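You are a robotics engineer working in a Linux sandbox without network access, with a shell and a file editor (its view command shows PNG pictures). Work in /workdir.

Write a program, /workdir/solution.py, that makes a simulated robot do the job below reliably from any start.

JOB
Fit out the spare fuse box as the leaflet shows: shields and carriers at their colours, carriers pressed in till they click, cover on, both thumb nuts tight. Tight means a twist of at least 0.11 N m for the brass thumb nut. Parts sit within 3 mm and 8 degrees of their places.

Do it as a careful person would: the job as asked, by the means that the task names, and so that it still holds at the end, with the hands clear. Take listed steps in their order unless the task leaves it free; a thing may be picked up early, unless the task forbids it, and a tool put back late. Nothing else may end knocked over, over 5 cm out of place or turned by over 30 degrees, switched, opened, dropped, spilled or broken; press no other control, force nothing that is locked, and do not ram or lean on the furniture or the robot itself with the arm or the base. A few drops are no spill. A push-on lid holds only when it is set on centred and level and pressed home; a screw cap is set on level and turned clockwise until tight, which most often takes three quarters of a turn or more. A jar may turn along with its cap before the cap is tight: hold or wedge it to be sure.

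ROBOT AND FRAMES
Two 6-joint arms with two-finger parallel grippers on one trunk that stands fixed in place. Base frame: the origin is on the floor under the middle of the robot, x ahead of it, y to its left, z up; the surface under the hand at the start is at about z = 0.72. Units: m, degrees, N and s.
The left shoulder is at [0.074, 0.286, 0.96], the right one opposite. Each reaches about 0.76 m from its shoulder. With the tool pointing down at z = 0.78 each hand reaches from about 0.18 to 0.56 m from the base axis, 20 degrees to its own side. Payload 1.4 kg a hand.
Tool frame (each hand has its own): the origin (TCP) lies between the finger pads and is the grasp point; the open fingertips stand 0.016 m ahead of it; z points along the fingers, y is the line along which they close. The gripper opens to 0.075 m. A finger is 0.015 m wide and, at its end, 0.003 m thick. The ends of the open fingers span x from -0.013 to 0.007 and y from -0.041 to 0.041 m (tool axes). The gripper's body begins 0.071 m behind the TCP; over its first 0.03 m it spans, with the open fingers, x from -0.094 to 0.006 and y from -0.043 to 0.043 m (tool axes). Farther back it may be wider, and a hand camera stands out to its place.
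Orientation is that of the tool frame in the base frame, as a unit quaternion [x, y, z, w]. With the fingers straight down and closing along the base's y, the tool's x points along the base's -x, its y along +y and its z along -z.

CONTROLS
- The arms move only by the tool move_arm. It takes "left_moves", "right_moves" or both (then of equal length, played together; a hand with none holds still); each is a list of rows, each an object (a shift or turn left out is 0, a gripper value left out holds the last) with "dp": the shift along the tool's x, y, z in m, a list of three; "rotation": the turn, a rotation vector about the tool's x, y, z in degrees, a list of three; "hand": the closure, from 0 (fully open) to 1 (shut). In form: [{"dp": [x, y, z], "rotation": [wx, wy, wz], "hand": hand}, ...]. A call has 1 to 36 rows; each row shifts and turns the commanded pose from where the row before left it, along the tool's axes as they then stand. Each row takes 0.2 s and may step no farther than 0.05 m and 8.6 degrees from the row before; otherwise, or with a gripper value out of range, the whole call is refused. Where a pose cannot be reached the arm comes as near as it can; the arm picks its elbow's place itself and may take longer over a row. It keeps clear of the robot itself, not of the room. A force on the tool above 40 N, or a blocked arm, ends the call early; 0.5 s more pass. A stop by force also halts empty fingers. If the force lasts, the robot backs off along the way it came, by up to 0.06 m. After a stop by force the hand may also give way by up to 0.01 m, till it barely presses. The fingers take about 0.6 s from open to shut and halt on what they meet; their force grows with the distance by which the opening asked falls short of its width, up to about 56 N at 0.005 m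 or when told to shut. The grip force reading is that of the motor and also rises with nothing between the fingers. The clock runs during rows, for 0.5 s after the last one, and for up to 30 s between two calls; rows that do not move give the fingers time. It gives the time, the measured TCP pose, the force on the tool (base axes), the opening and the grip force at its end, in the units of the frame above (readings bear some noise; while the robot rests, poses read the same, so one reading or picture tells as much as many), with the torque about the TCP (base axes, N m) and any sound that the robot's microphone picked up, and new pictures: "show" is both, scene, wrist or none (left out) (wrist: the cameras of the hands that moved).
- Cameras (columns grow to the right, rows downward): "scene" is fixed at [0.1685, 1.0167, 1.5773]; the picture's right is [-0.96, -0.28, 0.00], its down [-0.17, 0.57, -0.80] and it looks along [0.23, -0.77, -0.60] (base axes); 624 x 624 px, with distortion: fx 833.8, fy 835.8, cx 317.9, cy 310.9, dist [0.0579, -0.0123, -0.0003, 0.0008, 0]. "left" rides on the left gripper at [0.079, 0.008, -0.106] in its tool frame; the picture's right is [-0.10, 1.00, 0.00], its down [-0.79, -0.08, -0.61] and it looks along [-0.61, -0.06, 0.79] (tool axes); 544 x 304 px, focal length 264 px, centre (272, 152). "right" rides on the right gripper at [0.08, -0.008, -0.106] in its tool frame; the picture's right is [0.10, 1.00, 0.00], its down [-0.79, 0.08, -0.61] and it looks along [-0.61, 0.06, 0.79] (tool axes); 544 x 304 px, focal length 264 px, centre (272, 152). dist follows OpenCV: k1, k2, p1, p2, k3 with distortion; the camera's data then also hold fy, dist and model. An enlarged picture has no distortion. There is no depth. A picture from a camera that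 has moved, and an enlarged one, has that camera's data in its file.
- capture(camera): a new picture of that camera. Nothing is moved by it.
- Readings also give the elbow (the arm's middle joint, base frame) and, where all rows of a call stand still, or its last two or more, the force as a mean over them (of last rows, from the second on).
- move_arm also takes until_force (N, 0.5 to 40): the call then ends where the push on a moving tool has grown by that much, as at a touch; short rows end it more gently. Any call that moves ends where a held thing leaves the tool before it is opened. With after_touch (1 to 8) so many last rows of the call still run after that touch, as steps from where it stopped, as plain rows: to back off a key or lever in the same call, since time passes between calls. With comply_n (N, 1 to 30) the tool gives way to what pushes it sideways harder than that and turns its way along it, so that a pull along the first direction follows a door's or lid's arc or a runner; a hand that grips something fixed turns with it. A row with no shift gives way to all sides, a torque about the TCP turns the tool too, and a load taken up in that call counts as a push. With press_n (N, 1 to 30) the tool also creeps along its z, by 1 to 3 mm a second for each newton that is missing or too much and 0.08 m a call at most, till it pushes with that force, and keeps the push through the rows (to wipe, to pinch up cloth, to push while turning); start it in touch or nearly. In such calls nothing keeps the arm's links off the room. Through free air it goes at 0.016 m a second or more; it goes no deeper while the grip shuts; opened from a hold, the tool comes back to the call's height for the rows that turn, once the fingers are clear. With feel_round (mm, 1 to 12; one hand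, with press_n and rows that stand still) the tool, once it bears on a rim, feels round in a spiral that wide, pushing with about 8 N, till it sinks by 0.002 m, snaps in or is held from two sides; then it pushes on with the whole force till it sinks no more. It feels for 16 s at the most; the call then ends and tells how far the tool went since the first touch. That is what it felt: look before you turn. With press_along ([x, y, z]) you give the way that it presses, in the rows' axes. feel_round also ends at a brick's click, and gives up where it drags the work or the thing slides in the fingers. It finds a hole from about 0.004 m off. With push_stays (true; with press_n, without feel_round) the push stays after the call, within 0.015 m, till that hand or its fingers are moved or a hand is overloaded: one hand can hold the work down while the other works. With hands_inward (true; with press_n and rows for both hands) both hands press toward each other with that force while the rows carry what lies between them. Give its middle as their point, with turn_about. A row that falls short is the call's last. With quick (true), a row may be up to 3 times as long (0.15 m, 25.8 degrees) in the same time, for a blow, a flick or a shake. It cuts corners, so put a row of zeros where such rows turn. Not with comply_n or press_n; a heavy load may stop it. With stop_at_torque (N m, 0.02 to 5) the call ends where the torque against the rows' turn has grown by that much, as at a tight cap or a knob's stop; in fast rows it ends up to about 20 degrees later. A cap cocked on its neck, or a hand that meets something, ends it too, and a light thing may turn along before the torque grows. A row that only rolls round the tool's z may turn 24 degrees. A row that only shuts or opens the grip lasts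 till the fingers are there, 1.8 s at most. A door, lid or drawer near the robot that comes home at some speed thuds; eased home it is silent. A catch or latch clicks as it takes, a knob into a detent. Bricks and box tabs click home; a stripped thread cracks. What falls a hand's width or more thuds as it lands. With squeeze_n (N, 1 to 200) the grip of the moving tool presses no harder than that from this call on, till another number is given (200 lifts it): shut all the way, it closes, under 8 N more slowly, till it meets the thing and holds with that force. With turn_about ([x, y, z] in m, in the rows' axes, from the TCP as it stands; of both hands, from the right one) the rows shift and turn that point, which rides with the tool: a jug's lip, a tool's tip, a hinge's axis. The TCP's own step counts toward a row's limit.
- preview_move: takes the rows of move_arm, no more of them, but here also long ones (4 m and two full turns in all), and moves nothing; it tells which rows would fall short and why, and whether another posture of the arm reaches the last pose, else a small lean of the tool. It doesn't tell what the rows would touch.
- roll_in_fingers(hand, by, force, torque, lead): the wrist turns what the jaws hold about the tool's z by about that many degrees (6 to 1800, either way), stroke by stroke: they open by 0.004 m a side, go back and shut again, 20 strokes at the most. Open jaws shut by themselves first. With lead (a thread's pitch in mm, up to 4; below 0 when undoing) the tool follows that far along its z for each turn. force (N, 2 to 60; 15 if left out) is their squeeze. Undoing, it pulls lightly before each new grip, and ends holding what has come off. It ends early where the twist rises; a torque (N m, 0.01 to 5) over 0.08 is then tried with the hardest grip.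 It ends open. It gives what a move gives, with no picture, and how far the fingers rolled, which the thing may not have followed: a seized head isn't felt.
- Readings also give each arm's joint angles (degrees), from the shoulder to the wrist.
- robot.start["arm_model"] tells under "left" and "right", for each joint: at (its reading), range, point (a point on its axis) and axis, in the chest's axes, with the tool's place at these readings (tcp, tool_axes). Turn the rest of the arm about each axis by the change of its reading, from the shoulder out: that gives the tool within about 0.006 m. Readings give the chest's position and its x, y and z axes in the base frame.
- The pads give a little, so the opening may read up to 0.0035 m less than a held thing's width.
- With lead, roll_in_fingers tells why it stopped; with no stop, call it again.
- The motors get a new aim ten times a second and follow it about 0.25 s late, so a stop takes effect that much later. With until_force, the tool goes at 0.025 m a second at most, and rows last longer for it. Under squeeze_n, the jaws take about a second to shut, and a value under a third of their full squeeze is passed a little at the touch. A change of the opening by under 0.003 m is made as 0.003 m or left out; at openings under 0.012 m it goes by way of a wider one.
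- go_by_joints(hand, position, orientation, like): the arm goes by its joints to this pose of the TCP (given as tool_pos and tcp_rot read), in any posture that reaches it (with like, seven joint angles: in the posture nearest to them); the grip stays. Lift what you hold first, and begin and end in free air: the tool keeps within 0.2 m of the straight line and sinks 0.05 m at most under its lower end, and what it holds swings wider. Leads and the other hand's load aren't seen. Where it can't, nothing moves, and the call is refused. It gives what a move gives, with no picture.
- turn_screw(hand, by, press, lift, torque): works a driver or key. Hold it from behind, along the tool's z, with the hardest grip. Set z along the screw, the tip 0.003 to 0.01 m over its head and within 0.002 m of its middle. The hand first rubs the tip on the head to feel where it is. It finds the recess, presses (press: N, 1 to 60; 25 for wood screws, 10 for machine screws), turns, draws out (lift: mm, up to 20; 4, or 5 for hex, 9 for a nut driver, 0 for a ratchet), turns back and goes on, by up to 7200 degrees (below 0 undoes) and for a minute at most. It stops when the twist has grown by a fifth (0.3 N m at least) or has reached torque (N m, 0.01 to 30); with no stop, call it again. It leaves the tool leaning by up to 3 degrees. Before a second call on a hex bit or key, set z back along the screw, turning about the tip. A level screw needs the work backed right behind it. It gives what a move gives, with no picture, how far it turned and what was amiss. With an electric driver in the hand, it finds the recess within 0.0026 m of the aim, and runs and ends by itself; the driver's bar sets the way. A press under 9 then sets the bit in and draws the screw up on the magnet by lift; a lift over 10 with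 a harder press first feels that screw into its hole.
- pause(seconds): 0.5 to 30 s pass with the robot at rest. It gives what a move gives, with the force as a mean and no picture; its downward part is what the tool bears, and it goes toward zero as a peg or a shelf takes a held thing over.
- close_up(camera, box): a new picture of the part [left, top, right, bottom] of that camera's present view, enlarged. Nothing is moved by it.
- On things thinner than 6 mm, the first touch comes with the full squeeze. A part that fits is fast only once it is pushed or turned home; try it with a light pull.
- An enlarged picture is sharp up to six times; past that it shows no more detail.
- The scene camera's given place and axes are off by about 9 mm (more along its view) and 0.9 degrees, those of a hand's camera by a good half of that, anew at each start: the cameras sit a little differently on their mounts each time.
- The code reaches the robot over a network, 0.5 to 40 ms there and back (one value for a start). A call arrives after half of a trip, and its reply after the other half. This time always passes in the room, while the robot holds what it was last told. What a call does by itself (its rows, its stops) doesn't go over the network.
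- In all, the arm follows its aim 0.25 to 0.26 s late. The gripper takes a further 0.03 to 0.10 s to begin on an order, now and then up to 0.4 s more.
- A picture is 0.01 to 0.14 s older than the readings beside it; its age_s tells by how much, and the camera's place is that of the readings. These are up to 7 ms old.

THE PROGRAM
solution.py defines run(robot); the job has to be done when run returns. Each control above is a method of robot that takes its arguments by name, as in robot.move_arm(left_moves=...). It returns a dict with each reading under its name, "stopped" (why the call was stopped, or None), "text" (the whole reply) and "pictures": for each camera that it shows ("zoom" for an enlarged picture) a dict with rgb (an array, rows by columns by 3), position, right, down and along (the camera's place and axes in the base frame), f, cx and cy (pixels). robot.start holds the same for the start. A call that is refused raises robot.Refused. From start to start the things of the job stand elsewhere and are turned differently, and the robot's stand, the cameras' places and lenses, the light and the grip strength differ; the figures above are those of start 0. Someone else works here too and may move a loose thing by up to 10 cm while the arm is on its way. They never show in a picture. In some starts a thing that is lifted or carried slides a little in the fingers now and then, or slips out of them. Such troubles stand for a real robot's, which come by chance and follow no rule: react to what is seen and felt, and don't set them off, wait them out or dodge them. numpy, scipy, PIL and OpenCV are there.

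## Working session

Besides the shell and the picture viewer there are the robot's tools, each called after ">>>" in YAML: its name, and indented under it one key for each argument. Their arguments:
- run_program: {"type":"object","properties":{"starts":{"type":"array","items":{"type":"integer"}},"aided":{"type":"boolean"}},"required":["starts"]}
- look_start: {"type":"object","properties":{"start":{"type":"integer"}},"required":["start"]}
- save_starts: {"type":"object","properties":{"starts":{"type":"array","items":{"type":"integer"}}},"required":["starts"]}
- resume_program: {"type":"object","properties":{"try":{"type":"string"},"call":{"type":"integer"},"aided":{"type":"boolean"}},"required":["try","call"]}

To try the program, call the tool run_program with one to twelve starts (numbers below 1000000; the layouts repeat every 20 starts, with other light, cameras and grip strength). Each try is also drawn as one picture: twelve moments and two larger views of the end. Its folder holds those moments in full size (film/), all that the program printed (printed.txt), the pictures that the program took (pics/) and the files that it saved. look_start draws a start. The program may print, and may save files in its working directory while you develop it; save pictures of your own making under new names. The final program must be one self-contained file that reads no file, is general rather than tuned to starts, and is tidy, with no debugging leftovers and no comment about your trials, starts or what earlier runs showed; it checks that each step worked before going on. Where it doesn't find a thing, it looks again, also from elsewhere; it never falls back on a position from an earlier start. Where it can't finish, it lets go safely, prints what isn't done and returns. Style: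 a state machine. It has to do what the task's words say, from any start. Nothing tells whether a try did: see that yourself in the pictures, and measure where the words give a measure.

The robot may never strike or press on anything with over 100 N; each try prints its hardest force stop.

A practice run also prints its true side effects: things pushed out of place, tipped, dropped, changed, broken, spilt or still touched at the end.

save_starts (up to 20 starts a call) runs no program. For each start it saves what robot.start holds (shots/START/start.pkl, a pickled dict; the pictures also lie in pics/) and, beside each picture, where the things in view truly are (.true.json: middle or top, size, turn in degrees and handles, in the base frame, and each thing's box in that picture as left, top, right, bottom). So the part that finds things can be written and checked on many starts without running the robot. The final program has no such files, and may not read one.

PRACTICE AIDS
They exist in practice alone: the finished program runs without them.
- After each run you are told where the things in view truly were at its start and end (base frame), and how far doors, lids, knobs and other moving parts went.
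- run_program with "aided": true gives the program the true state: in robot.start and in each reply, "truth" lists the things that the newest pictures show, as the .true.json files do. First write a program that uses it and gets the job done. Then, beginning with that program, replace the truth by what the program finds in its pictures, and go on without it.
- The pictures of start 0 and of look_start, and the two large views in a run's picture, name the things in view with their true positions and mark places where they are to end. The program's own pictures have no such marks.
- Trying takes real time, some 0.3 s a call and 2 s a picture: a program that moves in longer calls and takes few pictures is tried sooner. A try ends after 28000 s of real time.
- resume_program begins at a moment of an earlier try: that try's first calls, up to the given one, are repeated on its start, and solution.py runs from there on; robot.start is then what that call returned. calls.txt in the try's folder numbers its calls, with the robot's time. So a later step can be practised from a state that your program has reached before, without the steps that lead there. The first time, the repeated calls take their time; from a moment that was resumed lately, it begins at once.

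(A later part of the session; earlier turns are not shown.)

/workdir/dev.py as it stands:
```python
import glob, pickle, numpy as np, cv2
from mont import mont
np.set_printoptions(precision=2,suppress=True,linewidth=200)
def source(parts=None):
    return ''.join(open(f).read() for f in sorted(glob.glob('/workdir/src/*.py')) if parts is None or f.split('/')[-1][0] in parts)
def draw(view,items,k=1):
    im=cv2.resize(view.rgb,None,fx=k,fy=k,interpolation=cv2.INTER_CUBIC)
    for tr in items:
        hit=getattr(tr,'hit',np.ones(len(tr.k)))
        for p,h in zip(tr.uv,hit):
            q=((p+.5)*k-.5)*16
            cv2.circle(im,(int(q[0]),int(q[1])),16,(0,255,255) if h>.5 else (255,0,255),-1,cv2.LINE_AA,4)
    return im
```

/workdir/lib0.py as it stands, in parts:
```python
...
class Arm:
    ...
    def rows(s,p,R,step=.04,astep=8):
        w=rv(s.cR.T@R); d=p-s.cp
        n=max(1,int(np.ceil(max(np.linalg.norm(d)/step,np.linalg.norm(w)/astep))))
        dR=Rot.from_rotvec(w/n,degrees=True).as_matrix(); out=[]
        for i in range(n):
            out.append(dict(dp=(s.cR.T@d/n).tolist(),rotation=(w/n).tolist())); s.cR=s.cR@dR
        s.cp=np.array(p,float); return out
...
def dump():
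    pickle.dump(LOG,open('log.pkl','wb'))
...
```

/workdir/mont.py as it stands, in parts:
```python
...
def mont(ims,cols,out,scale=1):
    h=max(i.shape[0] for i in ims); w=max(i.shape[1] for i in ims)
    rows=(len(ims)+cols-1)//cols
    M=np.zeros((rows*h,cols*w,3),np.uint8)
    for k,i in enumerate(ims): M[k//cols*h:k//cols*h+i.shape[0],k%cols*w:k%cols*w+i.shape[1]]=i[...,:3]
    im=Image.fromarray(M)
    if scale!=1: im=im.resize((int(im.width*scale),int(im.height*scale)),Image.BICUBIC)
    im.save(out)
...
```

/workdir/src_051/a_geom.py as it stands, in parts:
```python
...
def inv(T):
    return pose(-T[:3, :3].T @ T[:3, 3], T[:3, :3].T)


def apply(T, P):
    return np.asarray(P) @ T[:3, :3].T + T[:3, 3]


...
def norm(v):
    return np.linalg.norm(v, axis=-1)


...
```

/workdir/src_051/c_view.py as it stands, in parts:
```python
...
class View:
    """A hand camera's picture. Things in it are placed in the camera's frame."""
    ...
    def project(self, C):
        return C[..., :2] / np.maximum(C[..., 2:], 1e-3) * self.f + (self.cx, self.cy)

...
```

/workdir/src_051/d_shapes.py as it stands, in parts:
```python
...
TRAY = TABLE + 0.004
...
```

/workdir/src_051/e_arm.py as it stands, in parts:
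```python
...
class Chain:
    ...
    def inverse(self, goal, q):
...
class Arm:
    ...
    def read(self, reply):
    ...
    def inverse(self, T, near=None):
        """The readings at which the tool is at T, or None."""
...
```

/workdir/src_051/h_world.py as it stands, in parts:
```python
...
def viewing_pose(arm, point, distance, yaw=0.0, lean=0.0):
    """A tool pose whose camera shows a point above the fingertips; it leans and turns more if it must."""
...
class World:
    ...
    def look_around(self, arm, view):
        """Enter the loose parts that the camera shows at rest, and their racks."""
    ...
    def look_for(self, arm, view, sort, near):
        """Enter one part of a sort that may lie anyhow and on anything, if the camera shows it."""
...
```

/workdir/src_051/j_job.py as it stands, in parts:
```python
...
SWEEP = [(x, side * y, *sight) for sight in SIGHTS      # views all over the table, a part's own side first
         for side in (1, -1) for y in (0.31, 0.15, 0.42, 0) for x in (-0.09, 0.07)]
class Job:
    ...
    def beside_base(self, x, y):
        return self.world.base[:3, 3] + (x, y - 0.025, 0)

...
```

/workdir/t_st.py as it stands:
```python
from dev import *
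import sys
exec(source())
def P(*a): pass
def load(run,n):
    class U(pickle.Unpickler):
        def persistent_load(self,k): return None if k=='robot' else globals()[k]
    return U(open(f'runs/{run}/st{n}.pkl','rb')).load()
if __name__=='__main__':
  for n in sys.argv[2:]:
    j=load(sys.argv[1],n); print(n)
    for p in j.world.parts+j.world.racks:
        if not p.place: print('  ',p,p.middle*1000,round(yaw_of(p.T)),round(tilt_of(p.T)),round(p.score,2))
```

```bash
cd /workdir && cat src/f_find.py
```

```text
# ---------------------------------------------------------------- finding things

def tints(rgb):
    """How strongly colours are blue, yellow, red and green."""
    r, g, b = np.moveaxis(rgb, -1, 0)
    top = rgb.max(-1) + 15
    return {'blue': (b - r) / top - 0.5 * np.maximum(g - b, 0) / top,
            'yellow': (np.minimum(r, g) - b - np.abs(r - g)) / top,
            'red': (r - np.maximum(g, b) - 2 * np.maximum(g - b, 0)) / top,
            'green': (g - np.maximum(r, b)) / top * 1.5}


def blobs(field, levels, smallest=12):
    """Outlines of the patches in which a field passes each of the levels."""
    for level in levels:
        mask = cv2.morphologyEx((field > level).astype(np.uint8), cv2.MORPH_OPEN, np.ones((3, 3)))
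        for outline in cv2.findContours(mask, cv2.RETR_EXTERNAL, cv2.CHAIN_APPROX_SIMPLE)[0]:
            if cv2.contourArea(outline) >= smallest:
                yield cv2.convexHull(outline)[:, 0].astype(np.float32)


def centroid(outline):
    m = cv2.moments(outline)
    return np.array([m['m10'], m['m01']]) / m['m00']


def on_level(view, camera, uv, z):
    """Where the rays through pixels meet the level z."""
    rays = view.rays(uv) @ camera[:3, :3].T
    return camera[:3, 3] + rays * (z - camera[2, 3]) / np.minimum(rays[..., 2:], -0.02)


def on_table(point):
    return 0.2 < point[0] < 0.73 and abs(point[1]) < 0.72


def label_places():
    return np.array([(-45.85, way_y(way), 0) for way in range(6)]) * MM


def labels_agree(view, T, hiders):
    """Whether the coloured labels that show have their ways' colours, with the base at T."""
    votes = []
    for place, colour in zip(label_places(), WAYS):
        C = apply(T, place + np.array([(x, y, 0) for x in (-4.6, 4.6) for y in (-8, 0, 8)]) * MM)
        uv = view.project(C)
        free = view.inside(uv) & (C[:, 2] > 0.02)
        for solid in hiders:
            free &= ~solid.hides(np.zeros(3), C)
        if free.sum() >= 3 and colour != 'white':
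            tint = tints(np.median(view.colours(uv[free]), axis=0))
            votes.append(max(tint, key=tint.get) == colour and tint[colour] > 0.06)
    return sum(votes) >= 2 and sum(votes) > 0.6 * len(votes)


def find_base(view, camera, hiders, doubt):
    """The base's fit, from its row of coloured labels; `doubt` is that of the camera's pose."""
    spots = []
    for colour, field in tints(view.blurred(0.8)).items():
        for outline in blobs(field, (0.15, 0.3)):
            area = cv2.contourArea(on_level(view, camera, outline, PLATE)[:, :2].astype(np.float32))
            if 90 < area / MM ** 2 < 450:
                spots.append((WAYS.index(colour), on_level(view, camera, centroid(outline), PLATE)))
    places, guesses = label_places(), []
    for (i, a), (j, b) in itertools.combinations(sorted(spots, key=lambda s: s[0]), 2):
        if i < j and 0.8 < norm(b - a) / norm(places[j] - places[i]) < 1.25:
            R = rot(Z, np.degrees(np.arctan2(a[0] - b[0], b[1] - a[1])))
            T = pose((a + b) / 2 - R @ (places[i] + places[j]) / 2, R)
            backing = {k for k, p in spots if norm(apply(T, places[k]) - p) < 0.007}
            guesses.append((len(backing) + (j - i) / 10, T))
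    fits = []
    for _, T in sorted(guesses, key=lambda g: -g[0])[:6]:
        guess = inv(camera) @ T
        rough = Fit([view], BASE, guess, doubt, hiders, reach=5, tags=('label',))
        fit = Fit([view], BASE, guess, doubt, hiders, reach=5, start=rough.T)
        if fit.share('label')[0] > 0.5 and fit.score > 0.3 and labels_agree(view, fit.T, hiders):
            fits.append(fit)
    return max(fits, key=lambda fit: fit.score, default=None)


class Part:
    """A loose part: its sort, colour and pose, and how well it was seen."""

    def __init__(self, kind, colour, T, score=0.0, fallen=False):
        self.kind, self.colour, self.T, self.score, self.fallen = kind, colour, T, score, fallen
        self.place = None

    def __str__(self):
        return f'{self.colour} {self.kind.name}'

    @property
    def middle(self):
        return apply(self.T, self.kind.middle)

    @property
    def lying(self):
        return tilt_of(self.T) > 45

    def solid(self, grow=0.0):
        return self.kind.solid.moved(self.T, grow)


ON_SIDE = turn(X, 90)
STANCES = (np.eye(4), ON_SIDE, turn(X, -90), turn(X, 180), turn(Y, 90), turn(Y, -90))      # on each face
RESTS = (   # a sort, its pose on a floor at z = 0, and the box in mm that shows as one patch
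    (SHIELD, np.eye(4), (-24, -12, 0), (24, 12, 12)),
    (CARRIER, shift(z=0.019), (-22, -10, 14), (22, 10, 22)),
    (CARRIER, shift(z=0.019), (-22, -10, 0), (22, 10, 22)),
    (CARRIER, shift(z=0.010) @ ON_SIDE, (-22, -10, 14), (22, 10, 22)),
    (CARRIER, shift(z=0.010) @ ON_SIDE, (-22, -10, 0), (22, 10, 22)),
    (COVER, np.eye(4), (-32, -117, 40), (32, 117, 41)),
    (NUT, np.eye(4), (-8.5, -8.5, 0), (8.5, 8.5, 12)))


def paleness(rgb):
    return rgb.min(-1) / (rgb.max(-1) + 1)


def colour_name(kind, rgb):
    """The name of a colour that this sort of part may have, or None."""
    r, g, b = rgb
    if kind is NUT:
        return 'brass' if paleness(rgb) < 0.65 and 0.66 * r < g < 0.98 * r and b < g and r > 50 else None
    tint = tints(rgb)
    best = max(tint, key=tint.get)
    if kind is not COVER and tint[best] > 0.2:
        return best
    if paleness(rgb) > 0.72 and rgb.max() > 140:
        return 'cream' if kind is COVER else 'white'
    return None


def colour_of(view, kind, T, hiders=()):
    """The colour of a part at T in the camera's frame; None unless its faces and marks look right."""
    faces = []
    for paint, normal, spots in kind.shape.faces:
        C = apply(T, spots)
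        uv, facing = view.project(C), -unit(C.mean(0)) @ T[:3, :3] @ normal
        free = view.inside(uv)
        for solid in hiders:
            free &= ~solid.hides(np.zeros(3), C)
        if facing > 0.4 and free.mean() > 0.6:
            faces.append((facing * free.sum(), paint, view.colours(uv[free])))
    painted = lambda name: [rgb for _, paint, rgb in sorted(faces, key=lambda f: -f[0]) if paint == name]
    if not painted('own'):
        return None
    own = np.median(painted('own')[0], axis=0)
    even = lambda rgb: np.mean(norm(rgb - np.median(rgb, axis=0)) < 0.3 * rgb.max() + 10) > 0.75
    marks = [np.sort(rgb.max(1))[:2].mean() < 0.75 * own.max() for rgb in painted('hole')]
    marks += [paleness(grey) > 0.6 and norm(grey - own) > 0.25 * own.max() and even(rgb)
              for rgb in painted('window') for grey in [np.median(rgb, axis=0)]]
    marks = marks or [np.median(paleness(rgb)) > 0.65 and np.median(rgb) > 130 and even(rgb)
                      for rgb in painted('pale')[:1]]
    if not (marks and all(marks) and even(painted('own')[0])):
        return None
    name = colour_name(kind, own)
    shaded = [colour_name(kind, np.median(rgb, axis=0)) for rgb in painted('own')[1:] + painted('hole')]
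    return 'yellow' if name == 'white' and shaded.count('yellow') > len(shaded) / 2 else name


def convincing(fit):
    """Whether both a part's outline and its smaller marks were found."""
    body, count = fit.share('body')
    marks = max(fit.share('mark', 'blade')[0], fit.share('inside')[0], fit.share('handle')[0] - 0.2)
    return count >= 25 and body > 0.55 and fit.score > 0.64 and marks > 0.45


def outline_of(view, kind, T):
    return cv2.convexHull(view.project(apply(T, corners(kind.lo, kind.hi))).astype(np.float32))


def stands_out(view, kind, T):
    """Whether a pale part at T is paler than what lies around it."""
    outline = outline_of(view, kind, T).round().astype(np.int32)
    masks = [cv2.fillConvexPoly(np.zeros((view.height, view.width), np.uint8), outline, 1)]
    masks += [cv2.dilate(masks[0], np.ones((size, size))) for size in (7, 11)]
    light = view.blurred(0.7).min(-1)
    return np.percentile(light[masks[2] > masks[1]], 75) < 0.78 * np.percentile(light[masks[0] > 0], 80)


def patch_guesses(view, camera, outline, rest):
    """Poses in which a resting part would show as this patch, each with its overlap."""
    kind, stance, lo, hi = rest
    box = apply(stance, corners(lo, hi) * MM)
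    middle, area, back = box.mean(0), cv2.contourArea(outline), inv(camera)
    spot = on_level(view, camera, centroid(outline), TRAY - 0.001 + middle[2])
    if not on_table(spot):
        return []
    guesses = []
    for yaw in [0] if kind is NUT else range(0, 180, 3 if kind is COVER else 9):
        T = pose(spot, rot(Z, yaw)) @ pose(-middle)
        shown = cv2.convexHull(view.project(apply(back @ T, box)).astype(np.float32))[:, 0]
        size = cv2.contourArea(shown)
        if not 0.3 < area / size < 2.2:
            return []
        common = cv2.intersectConvexConvex(shown, outline)[0]
        guesses.append((common / (size + area - common), yaw))
    overlap, yaw = max(guesses)
    ways = (0, 180) if kind is CARRIER and tilt_of(stance) > 45 else (0,)
    slides = (0, -0.02, 0.02, -0.04, 0.04) if kind is COVER else (0,)
    return [(overlap, pose(spot, rot(Z, yaw + way)) @ shift(y=slide) @ pose(-middle) @ stance)
            for way in ways for slide in slides]


def find_parts(view, camera, hiders):
    """All loose parts that a picture shows resting in the trays or on the table."""
    rgb = view.blurred(0.7)
    fields = [(field, (0.2, 0.35), (SHIELD, CARRIER)) for field in tints(rgb).values()]
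    fields.append((rgb.min(-1), range(120, 245, 20), (SHIELD, CARRIER, COVER, NUT)))
    fields.append(((rgb[..., 1] - rgb[..., 2]) / (rgb.max(-1) + 15), (0.15, 0.3, 0.42), (NUT,)))
    guesses = []
    for field, levels, kinds in fields:
        for outline in blobs(field, levels, 60):
            for rest in RESTS:
                if rest[0] in kinds:
                    guesses += [(overlap, rest[0], T) for overlap, T in
                                patch_guesses(view, camera, outline, rest) if overlap > 0.5]
    tried, found = [], []
    for _, kind, T in sorted(guesses, key=lambda g: -g[0]):
        if any(k is kind and norm((T - U)[:3, 3]) < 0.004 and abs(T[:3, 0] @ U[:3, 0]) > 0.97
               and T[:3, 2] @ U[:3, 2] > 0.9 for k, U in tried):
            continue
        tried.append((kind, T))
        fit = Fit([view], kind.shape, inv(camera) @ T, resting_doubt(kind, T), hiders, 3.5, 10 if kind is COVER else 5)
        if convincing(fit):
            colour = colour_of(view, kind, fit.T, hiders)
            if colour in ('white', 'cream') and not stands_out(view, kind, fit.T):
                colour = None
            if colour or kind is CARRIER:
                found.append((Part(kind, colour, camera @ fit.T, fit.score), outline_of(view, kind, fit.T)))
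    kept = []
    for part, outline in sorted(found, key=lambda f: -f[0].score - 0.05 * bool(f[0].colour)):
        if all(cv2.intersectConvexConvex(outline, other)[0] < 0.5 * min(map(cv2.contourArea, (outline, other)))
               for _, other in kept):
            kept.append((part, outline))
    return [part for part, _ in kept if part.colour]


def resting_doubt(kind, T):
    """How a resting part may differ from a guess: along the floor much, off it little."""
    up = np.abs(T[2, :3]) > 0.7
    return np.r_[np.where(up, 3 * MM, 10 * MM), np.radians(np.where(up & (kind is not NUT), 10, 1))]


# ---------------------------------------------------------------- finding a fallen part

def edge_field(view):
    """Each pixel's edge as a vector at twice its angle, of length 1 where the edge is clear."""
    gx, gy = (cv2.Sobel(view.blurred(0.6), -1, dx, 1 - dx, scale=0.25) for dx in (1, 0))
    field = np.stack([(gx * gx - gy * gy).sum(-1), 2 * (gx * gy).sum(-1)], -1)
    return field / (norm(field)[..., None] + 16 ** 2)


def paint_field(view, colour):
    """How much each pixel looks like a colour, from -1 to 1."""
    rgb = view.blurred(0.8)
    r, g, b = np.moveaxis(rgb + 1, -1, 0) / (rgb.max(-1) + 15)
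    if colour == 'brass':
        signs = (g - b - 0.25) / 0.1, (g / r - 0.66) / 0.05, (1 - g / r) / 0.05
    elif colour == 'white':
        signs = (paleness(rgb) - 0.72) / 0.08, (rgb.max(-1) / np.median(rgb.max(-1)) - 1) / 0.3
    elif colour == 'cream':
        warm = np.maximum((g - b - 0.03) / 0.04, (rgb.min(-1) - 210) / 20)
        signs = (g / r - 0.86) / 0.05, (paleness(rgb) - 0.55) / 0.08, warm
    else:
        signs = [(tints(rgb)[colour] - 0.2) / 0.1]
    return np.clip(np.min(signs, axis=0), -1, 1)


@functools.cache
def aspects(shape):
    """Ways to look at a shape, some of its edge samples, and which of these show from each way."""
    ways = unit(np.random.default_rng(0).normal(size=(600, 3)))
    k = np.arange(0, len(shape.P), len(shape.P) // 130 + 1)
    return ways, k, np.array([np.isin(k, shape.seen_from(0.25 * way)[0]) for way in ways])


class Hunt:
    """Looks in one picture for a part that may lie any way up, with a swarm of poses.

    A pose of the swarm is a rotation R and the place p of the part's middle, in the camera's frame.
    """

    def __init__(self, view, camera, part, near, hiders, solids):
        self.view, self.camera, self.kind, self.near = view, camera, part.kind, near
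        self.hiders, self.solids, self.rng = hiders, solids, np.random.default_rng(0)
        rays = view.rays(np.indices((view.width, view.height)).T.reshape(-1, 2))
        hidden = np.any([solid.hides(np.zeros(3), rays) for solid in hiders], axis=0)
        self.free = cv2.erode(np.float32(~hidden).reshape(view.height, view.width), np.ones((3, 3)))
        self.edges = edge_field(view) * self.free[..., None]
        self.paints = {paints: paint_field(view, colour) * self.free
                       for paints, colour in ((('own', 'wall'), part.colour), (('pale',), 'cream'))}

    def at(self, field, C):
        uv = self.view.project(C).astype(np.float32)
        return cv2.remap(field, uv[..., 0], uv[..., 1], cv2.INTER_LINEAR)

    def merits(self, R, p, blur):
        """How well poses agree with the picture's edges and colours."""
        kind, shape = self.kind, self.kind.shape
        placed = lambda P: (P - kind.middle) @ R.transpose(0, 2, 1) + p[:, None]
        ways, k, shows = aspects(shape)
        eye = unit(-np.einsum('nji,nj->ni', R, p))
        P = shape.P[k] + 0.7 * shape.out[k] * shape.radius[k, None]
        C = placed(P)
        t = placed(P + shape.along[k]) - C
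        u, v = np.moveaxis(t[..., :2] - C[..., :2] * t[..., 2:] / C[..., 2:], -1, 0)
        edge = self.at(cv2.GaussianBlur(self.edges, (0, 0), blur), C) * max(1, blur / 1.5)
        found = (edge[..., 0] * (v * v - u * u) - edge[..., 1] * 2 * u * v) / (u * u + v * v + 1e-9)
        weight = shows[(eye @ ways.T).argmax(1)] * np.minimum(np.hypot(u, v), 1) / shows.sum(1).mean()
        merit = (weight * (np.minimum(found, 0.8) - 0.25 * self.at(self.free, C))).sum(1)
        for paints, field in self.paints.items():
            faces = [(spots, np.maximum(eye @ normal, 0)) for paint, normal, spots in shape.faces if paint in paints]
            agreed = sum(facing * self.at(field, placed(spots)).sum(1) for spots, facing in faces)
            merit += 0.25 * agreed / (sum(facing * len(spots) for spots, facing in faces) + 2)
        return merit - self.oddness(self.camera[2, :3] @ R, apply(self.camera, p))

    def oddness(self, ups, middles):
        """How unlikely poses are: in the table or in other things, reared up, or far from the search."""
        size = self.kind.size
        heights = np.abs(ups) @ size
        sunk = np.maximum(TABLE - 0.004 - middles[:, 2] + heights / 2, 0)
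        inside = sum(solid.depth(middles) > -0.002 for solid in self.solids)
        far = np.maximum(norm((middles - self.near)[:, :2]) - 0.15, 0)
        return 20 * sunk + inside + 0.15 * (heights - size.min()) / size.max() + 0.6 * far

    def shaken(self, R, p, steps):
        """The poses moved at random, their corners by about so many mm."""
        size, d = self.kind.size, self.rng.normal(size=(len(p), 7)) * steps[:, None] * MM
        R = R @ Rotation.from_rotvec(2 * d[:, :3] / np.sqrt(size @ size - size ** 2)).as_matrix()
        return R, p * (1 + 4 * d[:, 6:]) + np.einsum('nij,nj->ni', R, d[:, 3:6] * (0.6 + size / 0.08))

    def seeds(self, count=30000):
        """Poses that put the part's colour on pixels of that colour, most of them near the search."""
        view, camera, kind, rng = self.view, self.camera, self.kind, self.rng
        uv = np.indices((view.width, view.height)).T.reshape(-1, 2)
        weight = np.exp(-norm((on_level(view, camera, uv, PLATE) - self.near)[:, :2]) / 0.06)
        weight *= (self.paints['own', 'wall'].ravel() > 0.3) + 1e-6
        uv = rng.choice(uv, count, p=weight / weight.sum())
        stances = rng.choice([T[:3, :3] for T in STANCES if np.abs(T[2, :3]) @ kind.size < 0.1], count)
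        R = camera[:3, :3].T @ Rotation.from_rotvec(rng.uniform(0, 2 * np.pi, (count, 1)) * Z).as_matrix() @ stances
        R = self.shaken(R, np.zeros((count, 3)), np.full(count, 9))[0]
        spots = np.concatenate([spots for paint, _, spots in kind.shape.faces if paint in ('own', 'wall')])
        spots = np.einsum('nij,nj->ni', R, rng.choice(spots - kind.middle, count))
        up = camera[2, :3]
        heights = TABLE + rng.uniform(0, 0.035, count) + np.abs(up @ R) @ kind.size / 2 + spots @ up
        return R, apply(inv(camera), on_level(view, camera, uv, heights[:, None])) - spots

    def best(self):
        """The likeliest pose of the part as a fit, and its merit."""
        R, p = self.seeds()
        merits = self.merits(R, p, 3.5)
        for k in range(14):
            kept, blur = int(1500 * 0.72 ** k) + 10, 1 + 2.5 * 0.75 ** k
            tries = 8000 // kept
            parents = np.repeat(np.argsort(-merits)[:kept], tries)
            steps = blur * self.rng.uniform(0.2, 1.5, len(parents)) * (np.arange(len(parents)) % tries > 0)
            R, p = self.shaken(R[parents], p[parents], steps)
            merits = self.merits(R, p, blur)
            heirs = np.arange(kept) * tries + merits.reshape(kept, tries).argmax(1)
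            R, p, merits = R[heirs], p[heirs], merits[heirs]
        guesses = (righted(self.kind, self.camera @ pose(*one) @ pose(-self.kind.middle)) for one in zip(p, R))
        fits = [Fit([self.view], self.kind.shape, inv(self.camera) @ T, spread(5, 8), self.hiders, 2.5) for T in guesses]
        T = np.array([fit.T @ pose(self.kind.middle) for fit in fits])
        return max(zip(fits, self.merits(T[:, :3, :3], T[:, :3, 3], 1)), key=lambda pair: pair[0].score + pair[1])


def righted(kind, T):
    """Of the poses in which a shield or a nut looks the same, the most nearly upright and square."""
    if kind in (SHIELD, NUT) and T[2, 2] < 0:
        T = T @ shift(z=kind.size[2]) @ turn(X, 180)
    return T @ turn(Z, -np.degrees(np.arctan2(T[2, 0], T[2, 1]))) if kind is NUT else T
```

```bash
cd /workdir && ls runs/051_start309/pics | tail -5; cat runs/051_start309/pics/$(ls runs/051_start309/pics | grep json | tail -1) | head -c 600; echo; cat > t_crash.py <<'E'
from t_st import *
import resource, time
for run,n in (('051_start309',541),('051_start314',597),('051_start312',834)):
    j=load(run,n); w=j.world
    f=sorted(glob.glob(f'runs/{run}/pics/*.png'))[-1]
    x,y,*sight=SWEEP[j.searches]; point=j.beside_base(x,-y); arm=j.left if 'left' in f else j.right
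    T=viewing_pose(arm,np.array([*point[:2],TRAY]),*sight); arm.q=arm.inverse(T)
    v=View(dict(rgb=cv2.imread(f)[...,::-1],f=arm.wide.f,cx=272,cy=152)); t=time.time()
    w.look_for(arm,v,j.place,point); t1=time.time(); w.look_around(arm,v)
    print(f,v.rgb.shape,t1-t,time.time()-t1,resource.getrusage(0).ru_maxrss//1024,'MB')
E
OMP_NUM_THREADS=1 python3 t_crash.py; free -m; cat /sys/fs/cgroup/memory.max /sys/fs/cgroup/memory.events 2>/dev/null; dmesg 2>/dev/null | tail -5
```

```text
592_right.png
595_right.json
595_right.png
597_right.json
597_right.png
{"position": [0.4165, -0.1438, 0.9464], "right": [-0.5713, 0.8206, -0.0187], "down": [0.5577, 0.4048, 0.7246], "along": [0.6021, 0.4035, -0.6889], "f": 264.3, "cx": 272.0, "cy": 152.0, "age_s": 0.033}
runs/051_start309/pics/597_right.png (304, 544, 3) 5.550219774246216 0.6677873134613037 583 MB
runs/051_start314/pics/653_right.png (304, 544, 3) 3.7097926139831543 0.3601350784301758 585 MB
               total        used        free      shared  buff/cache   available
Mem:            3984         366        2679          13        1177        3618
Swap:              0           0           0Traceback (most recent call last):
  File "/workdir/t_crash.py", line 9, in <module>
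    w.look_for(arm,v,j.place,point); t1=time.time(); w.look_around(arm,v)
    ~~~~~~~~~~^^^^^^^^^^^^^^^^^^^^^
  File "<string>", line 1529, in look_for
  File "<string>", line 1567, in see_again
  File "<string>", line 917, in look
AttributeError: 'NoneType' object has no attribute 'close_up'
```

```bash
cd /workdir && for r in 312 314 309 307 310 304 306 313 301 308; do echo "=== $r"; grep -n -e 'DROP' -e hunt -e '== brass' -e '!!' -e 'see brass' -e '@ call' runs/051_start$r/log.txt | awk '/DROP/{n=16} n>0{print; if(!/@ call/) n--}' | grep -v '@ call' | cut -c1-110 | head -30; done
```

```text
=== 312
556:!! DROP brass nut [ 0.5  -0.03  0.84]
557:!! test drop
562:   hunt brass nut 0.60 0.84 83 [535.96 -95.8  724.36] [0.02 0.09 1.  ]
563:   see brass nut 0.78 [-0.14 -0.39  0.13 -1.75  0.59 -1.41]
566:== brass nut -> brass nut right 3.4 0 28 0
568:   see brass nut 0.81 [-0.75 -5.08 -1.82 -0.13 -1.34  0.01]
570:   see brass nut 0.76 [-0.78 -0.75 -0.22 -0.38 -0.22 -0.06]
572:   see brass nut 0.78 [-0.98  0.58  0.49  0.22  2.57 -0.03]
574:   see brass nut 0.78 [-0.72  0.14  0.41  0.23  0.74 -0.03]
576:   see brass nut 0.75 [-0.14 -0.2   1.43  0.05  0.21 -0.02]
585:   see brass nut 0.77 [ 0.28  1.35 -0.02  0.31 -0.18 -0.27]
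586:   see brass nut 0.79 [-0.03 -0.07  0.03  0.75 -1.07 -0.14]
589:== brass nut -> brass nut left 1.9 0 10 0
591:   see brass nut 0.75 [-1.07  1.5   1.68 -0.58 -1.2  -0.26]
593:   see brass nut 0.77 [ 0.7   2.43  0.44 -0.7  -0.67 -0.07]
595:   see brass nut 0.79 [ 0.05 -0.14 -0.32  0.24 -0.2   0.05]
697:!! DROP brass nut [ 0.5  -0.02  0.83]
698:!! test drop
704:   hunt brass nut 0.41 0.58 34 [426.69 161.39 742.84] [0.02 0.94 0.34]
708:   hunt brass nut 0.27 0.82 34 [430.26 149.87 750.4 ] [-0.    0.99  0.15]
712:   hunt brass nut 0.02 0.81 35 [479.37 -35.04 733.11] [-0.01  0.93  0.36]
716:   hunt brass nut -0.12 0.65 53 [452.77 -60.95 771.29] [-0.19  0.54  0.82]
720:   hunt brass nut 0.15 0.81 34 [474.83 -51.85 736.75] [-0.    0.98  0.21]
724:   hunt brass nut 0.36 0.70 34 [426.32 160.1  743.64] [-0.03  0.82  0.56]
727:== brass nut -> brass nut left 3.8 0 10 0
729:   see brass nut 0.19 [ 13.89 -15.67   1.3    0.1   -0.09  -0.02]
733:   hunt brass nut 0.06 0.86 13 [427.51 180.55 756.62] [-0.04  0.04  1.  ]
737:   hunt brass nut 0.15 0.70 83 [914.55 160.59 778.31] [-0.13  0.23  0.97]
741:   hunt brass nut 0.00 0.84 34 [429.13 192.6  770.27] [0.   0.99 0.12]
745:   hunt brass nut 0.12 0.85 37 [484.99 -38.59 727.33] [ 0.01  1.   -0.05]
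=== 314
493:!! DROP brass nut [0.44 0.06 0.83]
494:!! test drop
499:   hunt brass nut 0.26 0.57 35 [366.34 220.45 744.03] [-0.02  0.97  0.23]
502:== brass nut -> brass nut left 1.9 0 10 0
504:   see brass nut 0.74 [ 3.49 -1.94  2.02 -0.6   0.22 -0.32]
506:   see brass nut 0.65 [ 0.48  1.32 -0.07 -0.06  0.41 -0.38]
508:   see brass nut 0.62 [ 0.75 -0.33 -0.04  0.17  0.01 -0.14]
513:!! DROP brass nut [0.44 0.23 0.83]
514:!! test drop
520:   hunt brass nut 0.33 0.87 9 [366.37 226.92 762.36] [0.   0.98 0.22]
524:   hunt brass nut 0.19 0.74 80 [440.87 346.17 742.74] [-0.15  0.75  0.64]
528:   hunt brass nut 0.55 0.87 34 [367.69 232.03 760.6 ] [ 0.    1.   -0.07]
529:   see brass nut 0.87 [ 0.2  -0.99 -0.32  2.71  0.96  0.02]
533:   hunt brass nut -0.66 0.80 83 [ 502.51 -161.04  740.91] [-0.04  0.    1.  ]
537:   hunt brass nut -1.35 0.83 82 [ 517.03 -165.45  734.03] [-0.02  0.06  1.  ]
541:   hunt brass nut 0.45 0.65 34 [364.67 221.3  742.34] [-0.04  0.83  0.56]
545:   hunt brass nut 0.27 0.76 83 [ 508.21 -150.11  747.31] [-0.05  0.03  1.  ]
549:   hunt brass nut 0.24 0.80 48 [ 490.15 -171.6   748.04] [0.   0.64 0.77]
553:   hunt brass nut -0.43 0.82 83 [ 514.78 -167.68  735.45] [0.03 0.09 1.  ]
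557:   hunt brass nut 0.15 0.86 34 [355.18 221.95 762.5 ] [-0.01  0.82  0.57]
561:   hunt brass nut -0.02 0.68 33 [461.87 151.14 744.49] [0.01 0.94 0.35]
565:   hunt brass nut 0.00 0.71 79 [367.34 233.58 741.52] [0.02 0.81 0.59]
569:   hunt brass nut -0.07 0.58 36 [538.78 446.41 776.4 ] [ 0.  1. -0.]
=== 309
467:!! DROP brass nut [0.45 0.05 0.82]
468:!! test drop
473:   hunt brass nut 0.55 0.86 33 [391.4  105.12 759.43] [-0.01  0.93  0.37]
474:   see brass nut 0.85 [ 1.17 -4.13 -0.3   1.71  0.72 -0.02]
478:   hunt brass nut 0.37 0.83 35 [398.3  110.04 742.63] [-0.01  0.99  0.16]
482:   hunt brass nut 0.36 0.87 33 [386.85 115.76 768.81] [-0.    0.91  0.4 ]
486:   hunt brass nut 0.36 0.79 84 [491.21  61.34 763.05] [0.   0.18 0.98]
490:   hunt brass nut -1.37 0.82 83 [ 567.09 -254.99  732.39] [-0.03  0.04  1.  ]
494:   hunt brass nut 0.25 0.83 34 [390.29 109.66 744.05] [-0.02  0.83  0.56]
498:   hunt brass nut -0.33 0.81 83 [487.64  29.47 779.29] [-0.01  0.06  1.  ]
502:   hunt brass nut 0.27 0.77 48 [ 541.32 -262.63  744.9 ] [0.   0.72 0.7 ]
506:   hunt brass nut 0.32 0.73 40 [ 553.66 -262.74  747.96] [0.01 0.49 0.87]
510:   hunt brass nut 0.32 0.86 34 [382.1  111.2  764.35] [0.01 0.83 0.56]
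514:   hunt brass nut -0.34 0.82 83 [483.84  33.84 782.25] [-0.   -0.02  1.  ]
518:   hunt brass nut 0.12 0.79 38 [378.96 143.48 762.67] [-0.02  0.93  0.37]
522:   hunt brass nut -0.22 0.85 34 [760.07 -29.85 747.  ] [0.01 0.55 0.83]
=== 307
670:!! DROP brass nut [ 0.5  -0.07  0.83]
671:!! test drop
677:   hunt brass nut 0.47 0.60 34 [457.54 102.05 746.4 ] [-0.    0.96  0.29]
681:   hunt brass nut 0.44 0.83 77 [ 514.81 -137.94  739.82] [0.01 1.   0.05]
682:   see brass nut 0.81 [ 1.79  2.79  0.05  0.38 -0.18  0.18]
685:== brass nut -> table right 11.2 90 10 -40
687:   see brass nut 0.68 [-3.5  -7.56  2.1  -0.06 -2.91 -0.95]
691:   hunt brass nut 0.32 0.81 76 [ 511.83 -136.22  739.74] [-0.    0.99  0.11]
695:   hunt brass nut 0.16 0.79 34 [ 518.44 -137.49  730.92] [0.   0.98 0.2 ]
699:   hunt brass nut 0.30 0.74 83 [ 520.94 -137.09  726.14] [-0.06 -0.22  0.97]
703:   hunt brass nut 0.14 0.82 36 [ 509.34 -136.92  728.15] [0.02 0.89 0.45]
707:   hunt brass nut 0.17 0.78 35 [ 517.42 -137.29  727.42] [-0.01  0.91  0.42]
711:   hunt brass nut 0.17 0.59 35 [455.06 102.04 743.69] [-0.02  0.92  0.38]
715:   hunt brass nut 0.22 0.80 34 [ 515.86 -137.8   738.07] [-0.    1.    0.09]
719:   hunt brass nut 0.03 0.82 35 [ 505.36 -142.18  730.07] [-0.02  0.98  0.21]
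723:   hunt brass nut 0.10 0.77 58 [ 504.34 -149.09  754.54] [0.01 0.94 0.35]
=== 310
567:!! DROP brass nut [ 0.52 -0.11  0.83]
568:!! test drop
573:   hunt brass nut 0.36 0.85 35 [438.91  -0.86 745.71] [-0.    0.98  0.22]
577:   hunt brass nut -0.64 0.73 35 [441.92   6.43 735.2 ] [-0.01  1.    0.09]
581:   hunt brass nut 0.33 0.75 84 [ 604.41 -184.19  723.67] [ 0.01 -0.07  1.  ]
585:   hunt brass nut 0.21 0.77 48 [ 564.34 -269.67  745.85] [0.01 0.76 0.65]
589:   hunt brass nut 0.41 0.78 48 [ 571.75 -270.74  749.56] [0.   0.52 0.86]
590:   see brass nut 0.61 [ 0.6  -0.65  5.31 -0.04  0.47  0.03]
594:   hunt brass nut 0.26 0.80 34 [434.84  -1.09 744.18] [-0.03  0.81  0.59]
598:   hunt brass nut -0.47 0.77 74 [ 584.9  -262.23  735.55] [0.04 0.11 0.99]
602:   hunt brass nut -0.07 0.61 10 [ 311.43 -459.25  754.76] [0. 0. 1.]
606:   hunt brass nut -0.62 0.77 84 [ 580.17 -269.95  736.5 ] [-0.04  0.05  1.  ]
610:   hunt brass nut 0.09 0.86 33 [420.81  -1.76 768.41] [-0.01  0.82  0.57]
614:   hunt brass nut 0.21 0.78 83 [ 604.11 -185.64  725.08] [-0.11  0.12  0.99]
618:   hunt brass nut 0.01 0.80 35 [418.42  29.97 759.99] [-0.01  0.91  0.41]
622:   hunt brass nut -0.15 0.56 18 [599.36 226.01 744.33] [-0.01  0.75  0.66]
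=== 304
537:!! DROP brass nut [0.44 0.08 0.83]
538:!! test drop
543:   hunt brass nut 0.44 0.86 34 [395.31  24.7  756.04] [0.01 0.87 0.49]
544:   see brass nut 0.84 [ 0.27  0.9  -0.13  2.09 -0.69  0.03]
548:   hunt brass nut 0.40 0.72 80 [490.93   4.61 762.36] [-0.01  0.6   0.8 ]
552:   hunt brass nut 0.26 0.86 35 [392.07  31.59 764.91] [0.02 0.92 0.39]
556:   hunt brass nut -0.58 0.80 84 [ 502.23 -359.66  739.82] [-0.01  0.    1.  ]
560:   hunt brass nut -1.30 0.83 82 [ 516.06 -359.69  732.02] [-0.02  0.07  1.  ]
564:   hunt brass nut 0.48 0.74 34 [396.23  13.83 743.49] [-0.03  0.82  0.57]
565:   see brass nut 0.51 [ 0.17 -0.7   0.12  0.42  1.06 -0.01]
569:   hunt brass nut -0.59 0.81 83 [ 516.98 -355.44  737.52] [ 0.01 -0.    1.  ]
573:   hunt brass nut 0.33 0.82 48 [ 491.19 -370.47  748.67] [0.01 0.65 0.76]
577:   hunt brass nut -1.40 0.81 83 [ 514.53 -362.16  733.  ] [0.02 0.14 0.99]
581:   hunt brass nut 0.14 0.86 34 [385.03  14.14 765.15] [-0.01  0.87  0.49]
585:   hunt brass nut 0.48 0.72 82 [483.22   6.63 764.36] [-0.05  0.33  0.94]
589:   hunt brass nut 0.02 0.71 79 [389.18  31.14 743.5 ] [0.03 0.87 0.49]
744:!! DROP brass nut [ 0.5  -0.27  0.83]
745:!! test drop
750:   hunt brass nut 0.67 0.82 77 [ 525.83 -349.57  723.79] [-0.02  0.09  1.  ]
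751:   see brass nut 0.77 [ 0.05  0.19 -0.85 -2.32 -2.45 -1.48]
754:== brass nut -> brass nut right 10.5 0 10 0
756:   see brass nut 0.00 [0. 0. 0. 0. 0. 0.]
760:   hunt brass nut 0.40 0.76 57 [482.02  14.5  761.05] [-0.03  0.58  0.81]
761:   see brass nut 0.00 [0. 0. 0. 0. 0. 0.]
765:   hunt brass nut -0.51 0.71 82 [474.25  12.72 772.4 ] [0.02 0.12 0.99]
769:   hunt brass nut 0.51 0.77 81 [483.08  -0.91 762.94] [-0.05  0.36  0.93]
770:   see brass nut 0.83 [-0.68 -0.81  0.83 -1.04 -0.18  0.  ]
774:   hunt brass nut 0.38 0.79 83 [ 504.34 -347.91  743.37] [-0.03  0.03  1.  ]
778:   hunt brass nut -0.35 0.83 81 [ 521.44 -346.97  732.52] [-0.06  0.07  1.  ]
782:   hunt brass nut 0.51 0.74 34 [396.    13.42 743.62] [-0.04  0.82  0.58]
=== 306
499:!! DROP brass nut [0.47 0.06 0.83]
500:!! test drop
505:   hunt brass nut 0.06 0.87 35 [405.65  63.33 762.25] [-0.01  0.92  0.38]
509:   hunt brass nut 0.32 0.86 34 [414.48  58.75 751.47] [-0.02  0.95  0.32]
513:   hunt brass nut 0.28 0.85 34 [410.51  71.23 754.64] [0.02 0.87 0.5 ]
517:   hunt brass nut 0.30 0.80 48 [ 516.39 -214.57  744.59] [0.   0.67 0.74]
521:   hunt brass nut -1.44 0.80 82 [ 536.9  -208.16  733.4 ] [-0.    0.09  1.  ]
525:   hunt brass nut 0.50 0.77 34 [409.98  57.8  742.79] [-0.05  0.8   0.6 ]
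526:   see brass nut 0.56 [ 0.09 -0.28 -0.3   2.53  1.51 -0.  ]
530:   hunt brass nut -1.33 0.82 82 [ 542.82 -206.59  731.79] [-0.02  0.08  1.  ]
534:   hunt brass nut -0.02 0.82 18 [ 513.25 -225.11  745.57] [0.01 0.77 0.64]
538:   hunt brass nut -0.43 0.75 83 [ 533.71 -216.11  734.63] [-0.04  0.02  1.  ]
542:   hunt brass nut 0.14 0.87 34 [398.29  56.97 765.48] [-0.02  0.81  0.59]
546:   hunt brass nut -0.44 0.83 84 [ 538.67 -195.04  738.95] [-0.02 -0.    1.  ]
550:   hunt brass nut 0.03 0.80 35 [398.61  88.53 752.28] [-0.03  0.92  0.38]
554:   hunt brass nut -0.02 0.87 12 [621.28 220.21 745.09] [-0.    1.   -0.03]
=== 313
671:!! DROP brass nut [ 0.52 -0.05  0.83]
672:!! test drop
677:   hunt brass nut 0.61 0.80 83 [535.67 -71.71 727.4 ] [-0.03  0.14  0.99]
678:   see brass nut 0.76 [ 1.16 -0.79 -0.72 -5.01 -1.04 -0.29]
681:== brass nut -> brass nut right 3.5 0 28 0
683:   see brass nut 0.76 [-3.34 -2.28 -1.26 -0.79 -1.3   0.04]
685:   see brass nut 0.70 [-0.7   3.82 -0.33 -1.09  0.22  0.08]
687:   see brass nut 0.76 [-0.46 -0.31  0.86 -0.89  1.21  0.03]
689:   see brass nut 0.77 [-1.25  0.29  0.62  1.58  1.22  0.02]
698:   see brass nut 0.74 [-1.52  1.52  0.47  1.28 -0.82 -0.06]
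699:   see brass nut 0.74 [ 0.    0.06  0.03  0.45 -0.11 -0.07]
702:== brass nut -> brass nut left 1.0 0 10 0
704:   see brass nut 0.74 [ 0.27  0.19  0.15 -0.73 -0.56 -0.01]
706:   see brass nut 0.66 [ 0.08  1.65 -0.11 -0.18 -0.06  0.22]
708:   see brass nut 0.68 [-0.19  0.68 -0.1  -0.15 -0.05  0.15]
724:   see brass nut 0.74 [-3.17  0.03  0.77  1.88  0.24  0.03]
854:!! DROP brass nut [0.5  0.01 0.83]
855:!! test drop
860:   hunt brass nut 0.58 0.78 83 [503.99 -32.76 721.97] [0.01 0.03 1.  ]
861:   see brass nut 0.82 [-0.33 -0.22  0.59 -0.94 -0.27  1.19]
864:== brass nut -> brass nut right 21.0 150 35 0
866:   see brass nut 0.72 [-1.27 -2.89 -1.68  1.66  2.85 -6.63]
868:   see brass nut 0.53 [ 3.05 -2.56  1.86 -1.39 -1.11 -0.63]
871:== brass nut -> brass nut right 11.9 90 28 0
873:   see brass nut 0.70 [-1.19  4.51 -1.82  0.1  -0.53 -0.23]
875:   see brass nut 0.63 [-1.13 -0.11 -1.11 -0.34 -0.29 -0.29]
877:   see brass nut 0.61 [-0.4  -3.42  1.68 -0.89  0.46 -0.05]
879:   see brass nut 0.62 [ 1.06 -2.22  1.8  -0.25 -0.1  -0.06]
888:   see brass nut 0.73 [-2.24 -0.06  2.09  0.37 -0.27  0.03]
889:   see brass nut 0.74 [-0.79 -0.5   0.64 -0.19  0.27  0.07]
=== 301
697:!! DROP brass nut [ 0.52 -0.11  0.83]
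698:!! test drop
704:   hunt brass nut 0.19 0.85 21 [ 573.83 -184.68  737.66] [0.01 0.42 0.91]
708:   hunt brass nut 0.66 0.83 83 [ 585.04 -189.39  728.49] [0.09 0.07 0.99]
709:   see brass nut 0.80 [-0.58  0.03 -0.15 -1.18  4.7   1.28]
712:== brass nut -> brass nut right 4.4 60 28 0
714:   see brass nut 0.79 [ 0.01 -3.59 -2.26 -0.94 -0.93 -2.32]
716:   see brass nut 0.74 [-3.66  0.67  0.18 -1.57 -1.27 -1.15]
718:   see brass nut 0.74 [ 0.54  0.42  0.1   0.87  0.3  -5.26]
720:   see brass nut 0.79 [-1.84 -2.14  1.17 -2.66  1.73 -0.57]
729:   see brass nut 0.76 [ 0.39  0.46 -0.23  0.89 -0.48 -0.16]
730:   see brass nut 0.75 [ 0.21  0.16 -0.18  0.24 -0.47 -0.17]
733:== brass nut -> brass nut left 3.7 0 20 0
735:   see brass nut 0.72 [ 0.19 -1.2   1.73 -0.35 -0.62 -0.1 ]
737:   see brass nut 0.68 [-0.68  0.14 -0.53 -0.24  0.22 -0.18]
739:   see brass nut 0.74 [ 0.95  2.39 -0.14  0.82  0.55  0.09]
=== 308
579:!! DROP brass nut [0.49 0.26 0.82]
580:!! test drop
587:   see brass nut 0.17 [-1.69 -0.01 -0.22  0.22 -0.26 -0.  ]
588:   see brass nut 0.16 [-1.81  0.5  -0.57  0.37 -0.07 -0.01]
591:!! the nut is not on its stud
596:   hunt brass nut 0.26 0.86 34 [435.73 174.22 753.24] [0.02 0.96 0.28]
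600:   hunt brass nut -0.18 0.67 33 [507.21 279.62 759.53] [0.   0.96 0.29]
604:   hunt brass nut 0.29 0.86 35 [438.15 173.66 746.23] [0.01 1.   0.07]
608:   hunt brass nut 0.04 0.82 24 [ 515.69 -150.73  751.03] [-0.1   0.08  0.99]
612:   hunt brass nut 0.47 0.72 48 [ 529.34 -155.29  749.52] [-0.    0.47  0.88]
616:   hunt brass nut 0.47 0.72 33 [434.78 166.76 740.63] [-0.04  0.83  0.56]
620:   hunt brass nut -1.33 0.78 83 [ 541.21 -145.37  734.  ] [0.01 0.01 1.  ]
624:   hunt brass nut 0.30 0.78 48 [ 515.11 -165.78  750.19] [0.   0.71 0.71]
628:   hunt brass nut -1.38 0.80 83 [ 539.49 -150.65  731.53] [-0.1   0.03  0.99]
632:   hunt brass nut 0.12 0.87 34 [422.6  164.97 764.49] [-0.02  0.84  0.54]
636:   hunt brass nut 0.28 0.82 67 [ 538.22 -127.45  744.25] [-0.02  0.02  1.  ]
```

```bash
cd /workdir && cat > t_nutpics.py <<'E'
from t_st import *
import json, re, os
TRUE={312:[(0.485,-0.041,0.729)],314:[(0.462,0.146,0.746)],309:[(0.471,0.014,0.787)],307:[(0.519,-0.129,0.733)],310:[(0.588,-0.188,0.729)],304:[(0.466,-0.006,0.787)],306:[(0.697,0.065,0.729)]}
def searches(r):
    """(call before, call after) of each search for a nut"""
    L=open(f'runs/051_start{r}/log.txt').read().split('@ call ')[1:]
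    out=[]
    for a,b in zip(L,L[1:]):
        if 'hunt brass' in a: out.append((int(a.split()[0]),int(b.split()[0])))
        if 'DROP' in a or 'left the tool' in a: out.append(None)
    return out
if __name__=='__main__':
    DB={}
    for r in (312,314,309,307,310,304,306,313,301,308,311):
        run=f'051_start{r}'; ep=0; rows=[]
        J={f:json.load(open(f)) for f in sorted(glob.glob(f'runs/{run}/pics/*.json')) if 'true' not in f}
        for s in searches(r):
            if s is None: ep+=1; continue
            a,b=load(run,s[0]),load(run,s[1]); arm=b.arm
            pic=list(arm.reply['pictures'].values())[0] if arm.reply.get('pictures') else None
            if pic is None: continue
            if pic['f']>300:
                f=[f for f,j in J.items() if j.get('f',999)<300 and norm(np.array(j['position'])-pic['position'])<4e-4]
                if not f: continue
                pic=dict(J[f[0]],rgb=cv2.imread(f[0][:-4]+'png')[...,::-1])
            lead=a.world.leads[0][0] if a.world.leads else None
            rows.append(dict(ep=ep,call=s,side=arm.side,q=arm.q,camera=arm.camera,pic={k:pic[k] for k in('rgb','f','cx','cy')},lead=lead,gap=arm.gap))
        DB[r]=rows; print(r,[(e,sum(x['ep']==e for x in rows)) for e in sorted({x['ep'] for x in rows})])
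    for r in DB:
        for x in DB[r]: x['pic']['rgb']=cv2.imencode('.png',x['pic']['rgb'])[1]
        pickle.dump(DB[r][:70],open(f'nut{r}.pkl','wb'))
E
python3 t_nutpics.py; python3 - <<'E'
from t_nutpics import *
ims=[]
for r,ep in ((312,3),(314,2),(309,2),(307,2),(310,2),(306,1)):
    D=[x for x in pickle.load(open(f'nut{r}.pkl','rb')) if x['ep']==ep][:3]
    for x in D:
        v=View(dict(x['pic'],rgb=cv2.imdecode(x['pic']['rgb'],1))); im=v.rgb.copy()
        u=v.project(apply(inv(x['camera']),TRUE[r][0])); cv2.circle(im,tuple(u.astype(int).tolist()),26,(255,0,255),1); ims.append(im)
mont(ims,3,'v/a.png')
E
```

```text
312 []
314 []
309 []
307 []
310 []
304 []
306 []
313 []
301 []
308 []
311 []Traceback (most recent call last):
  File "<stdin>", line 8, in <module>
  File "/workdir/mont.py", line 4, in mont
    h=max(i.shape[0] for i in ims); w=max(i.shape[1] for i in ims)
ValueError: max() iterable argument is empty
```

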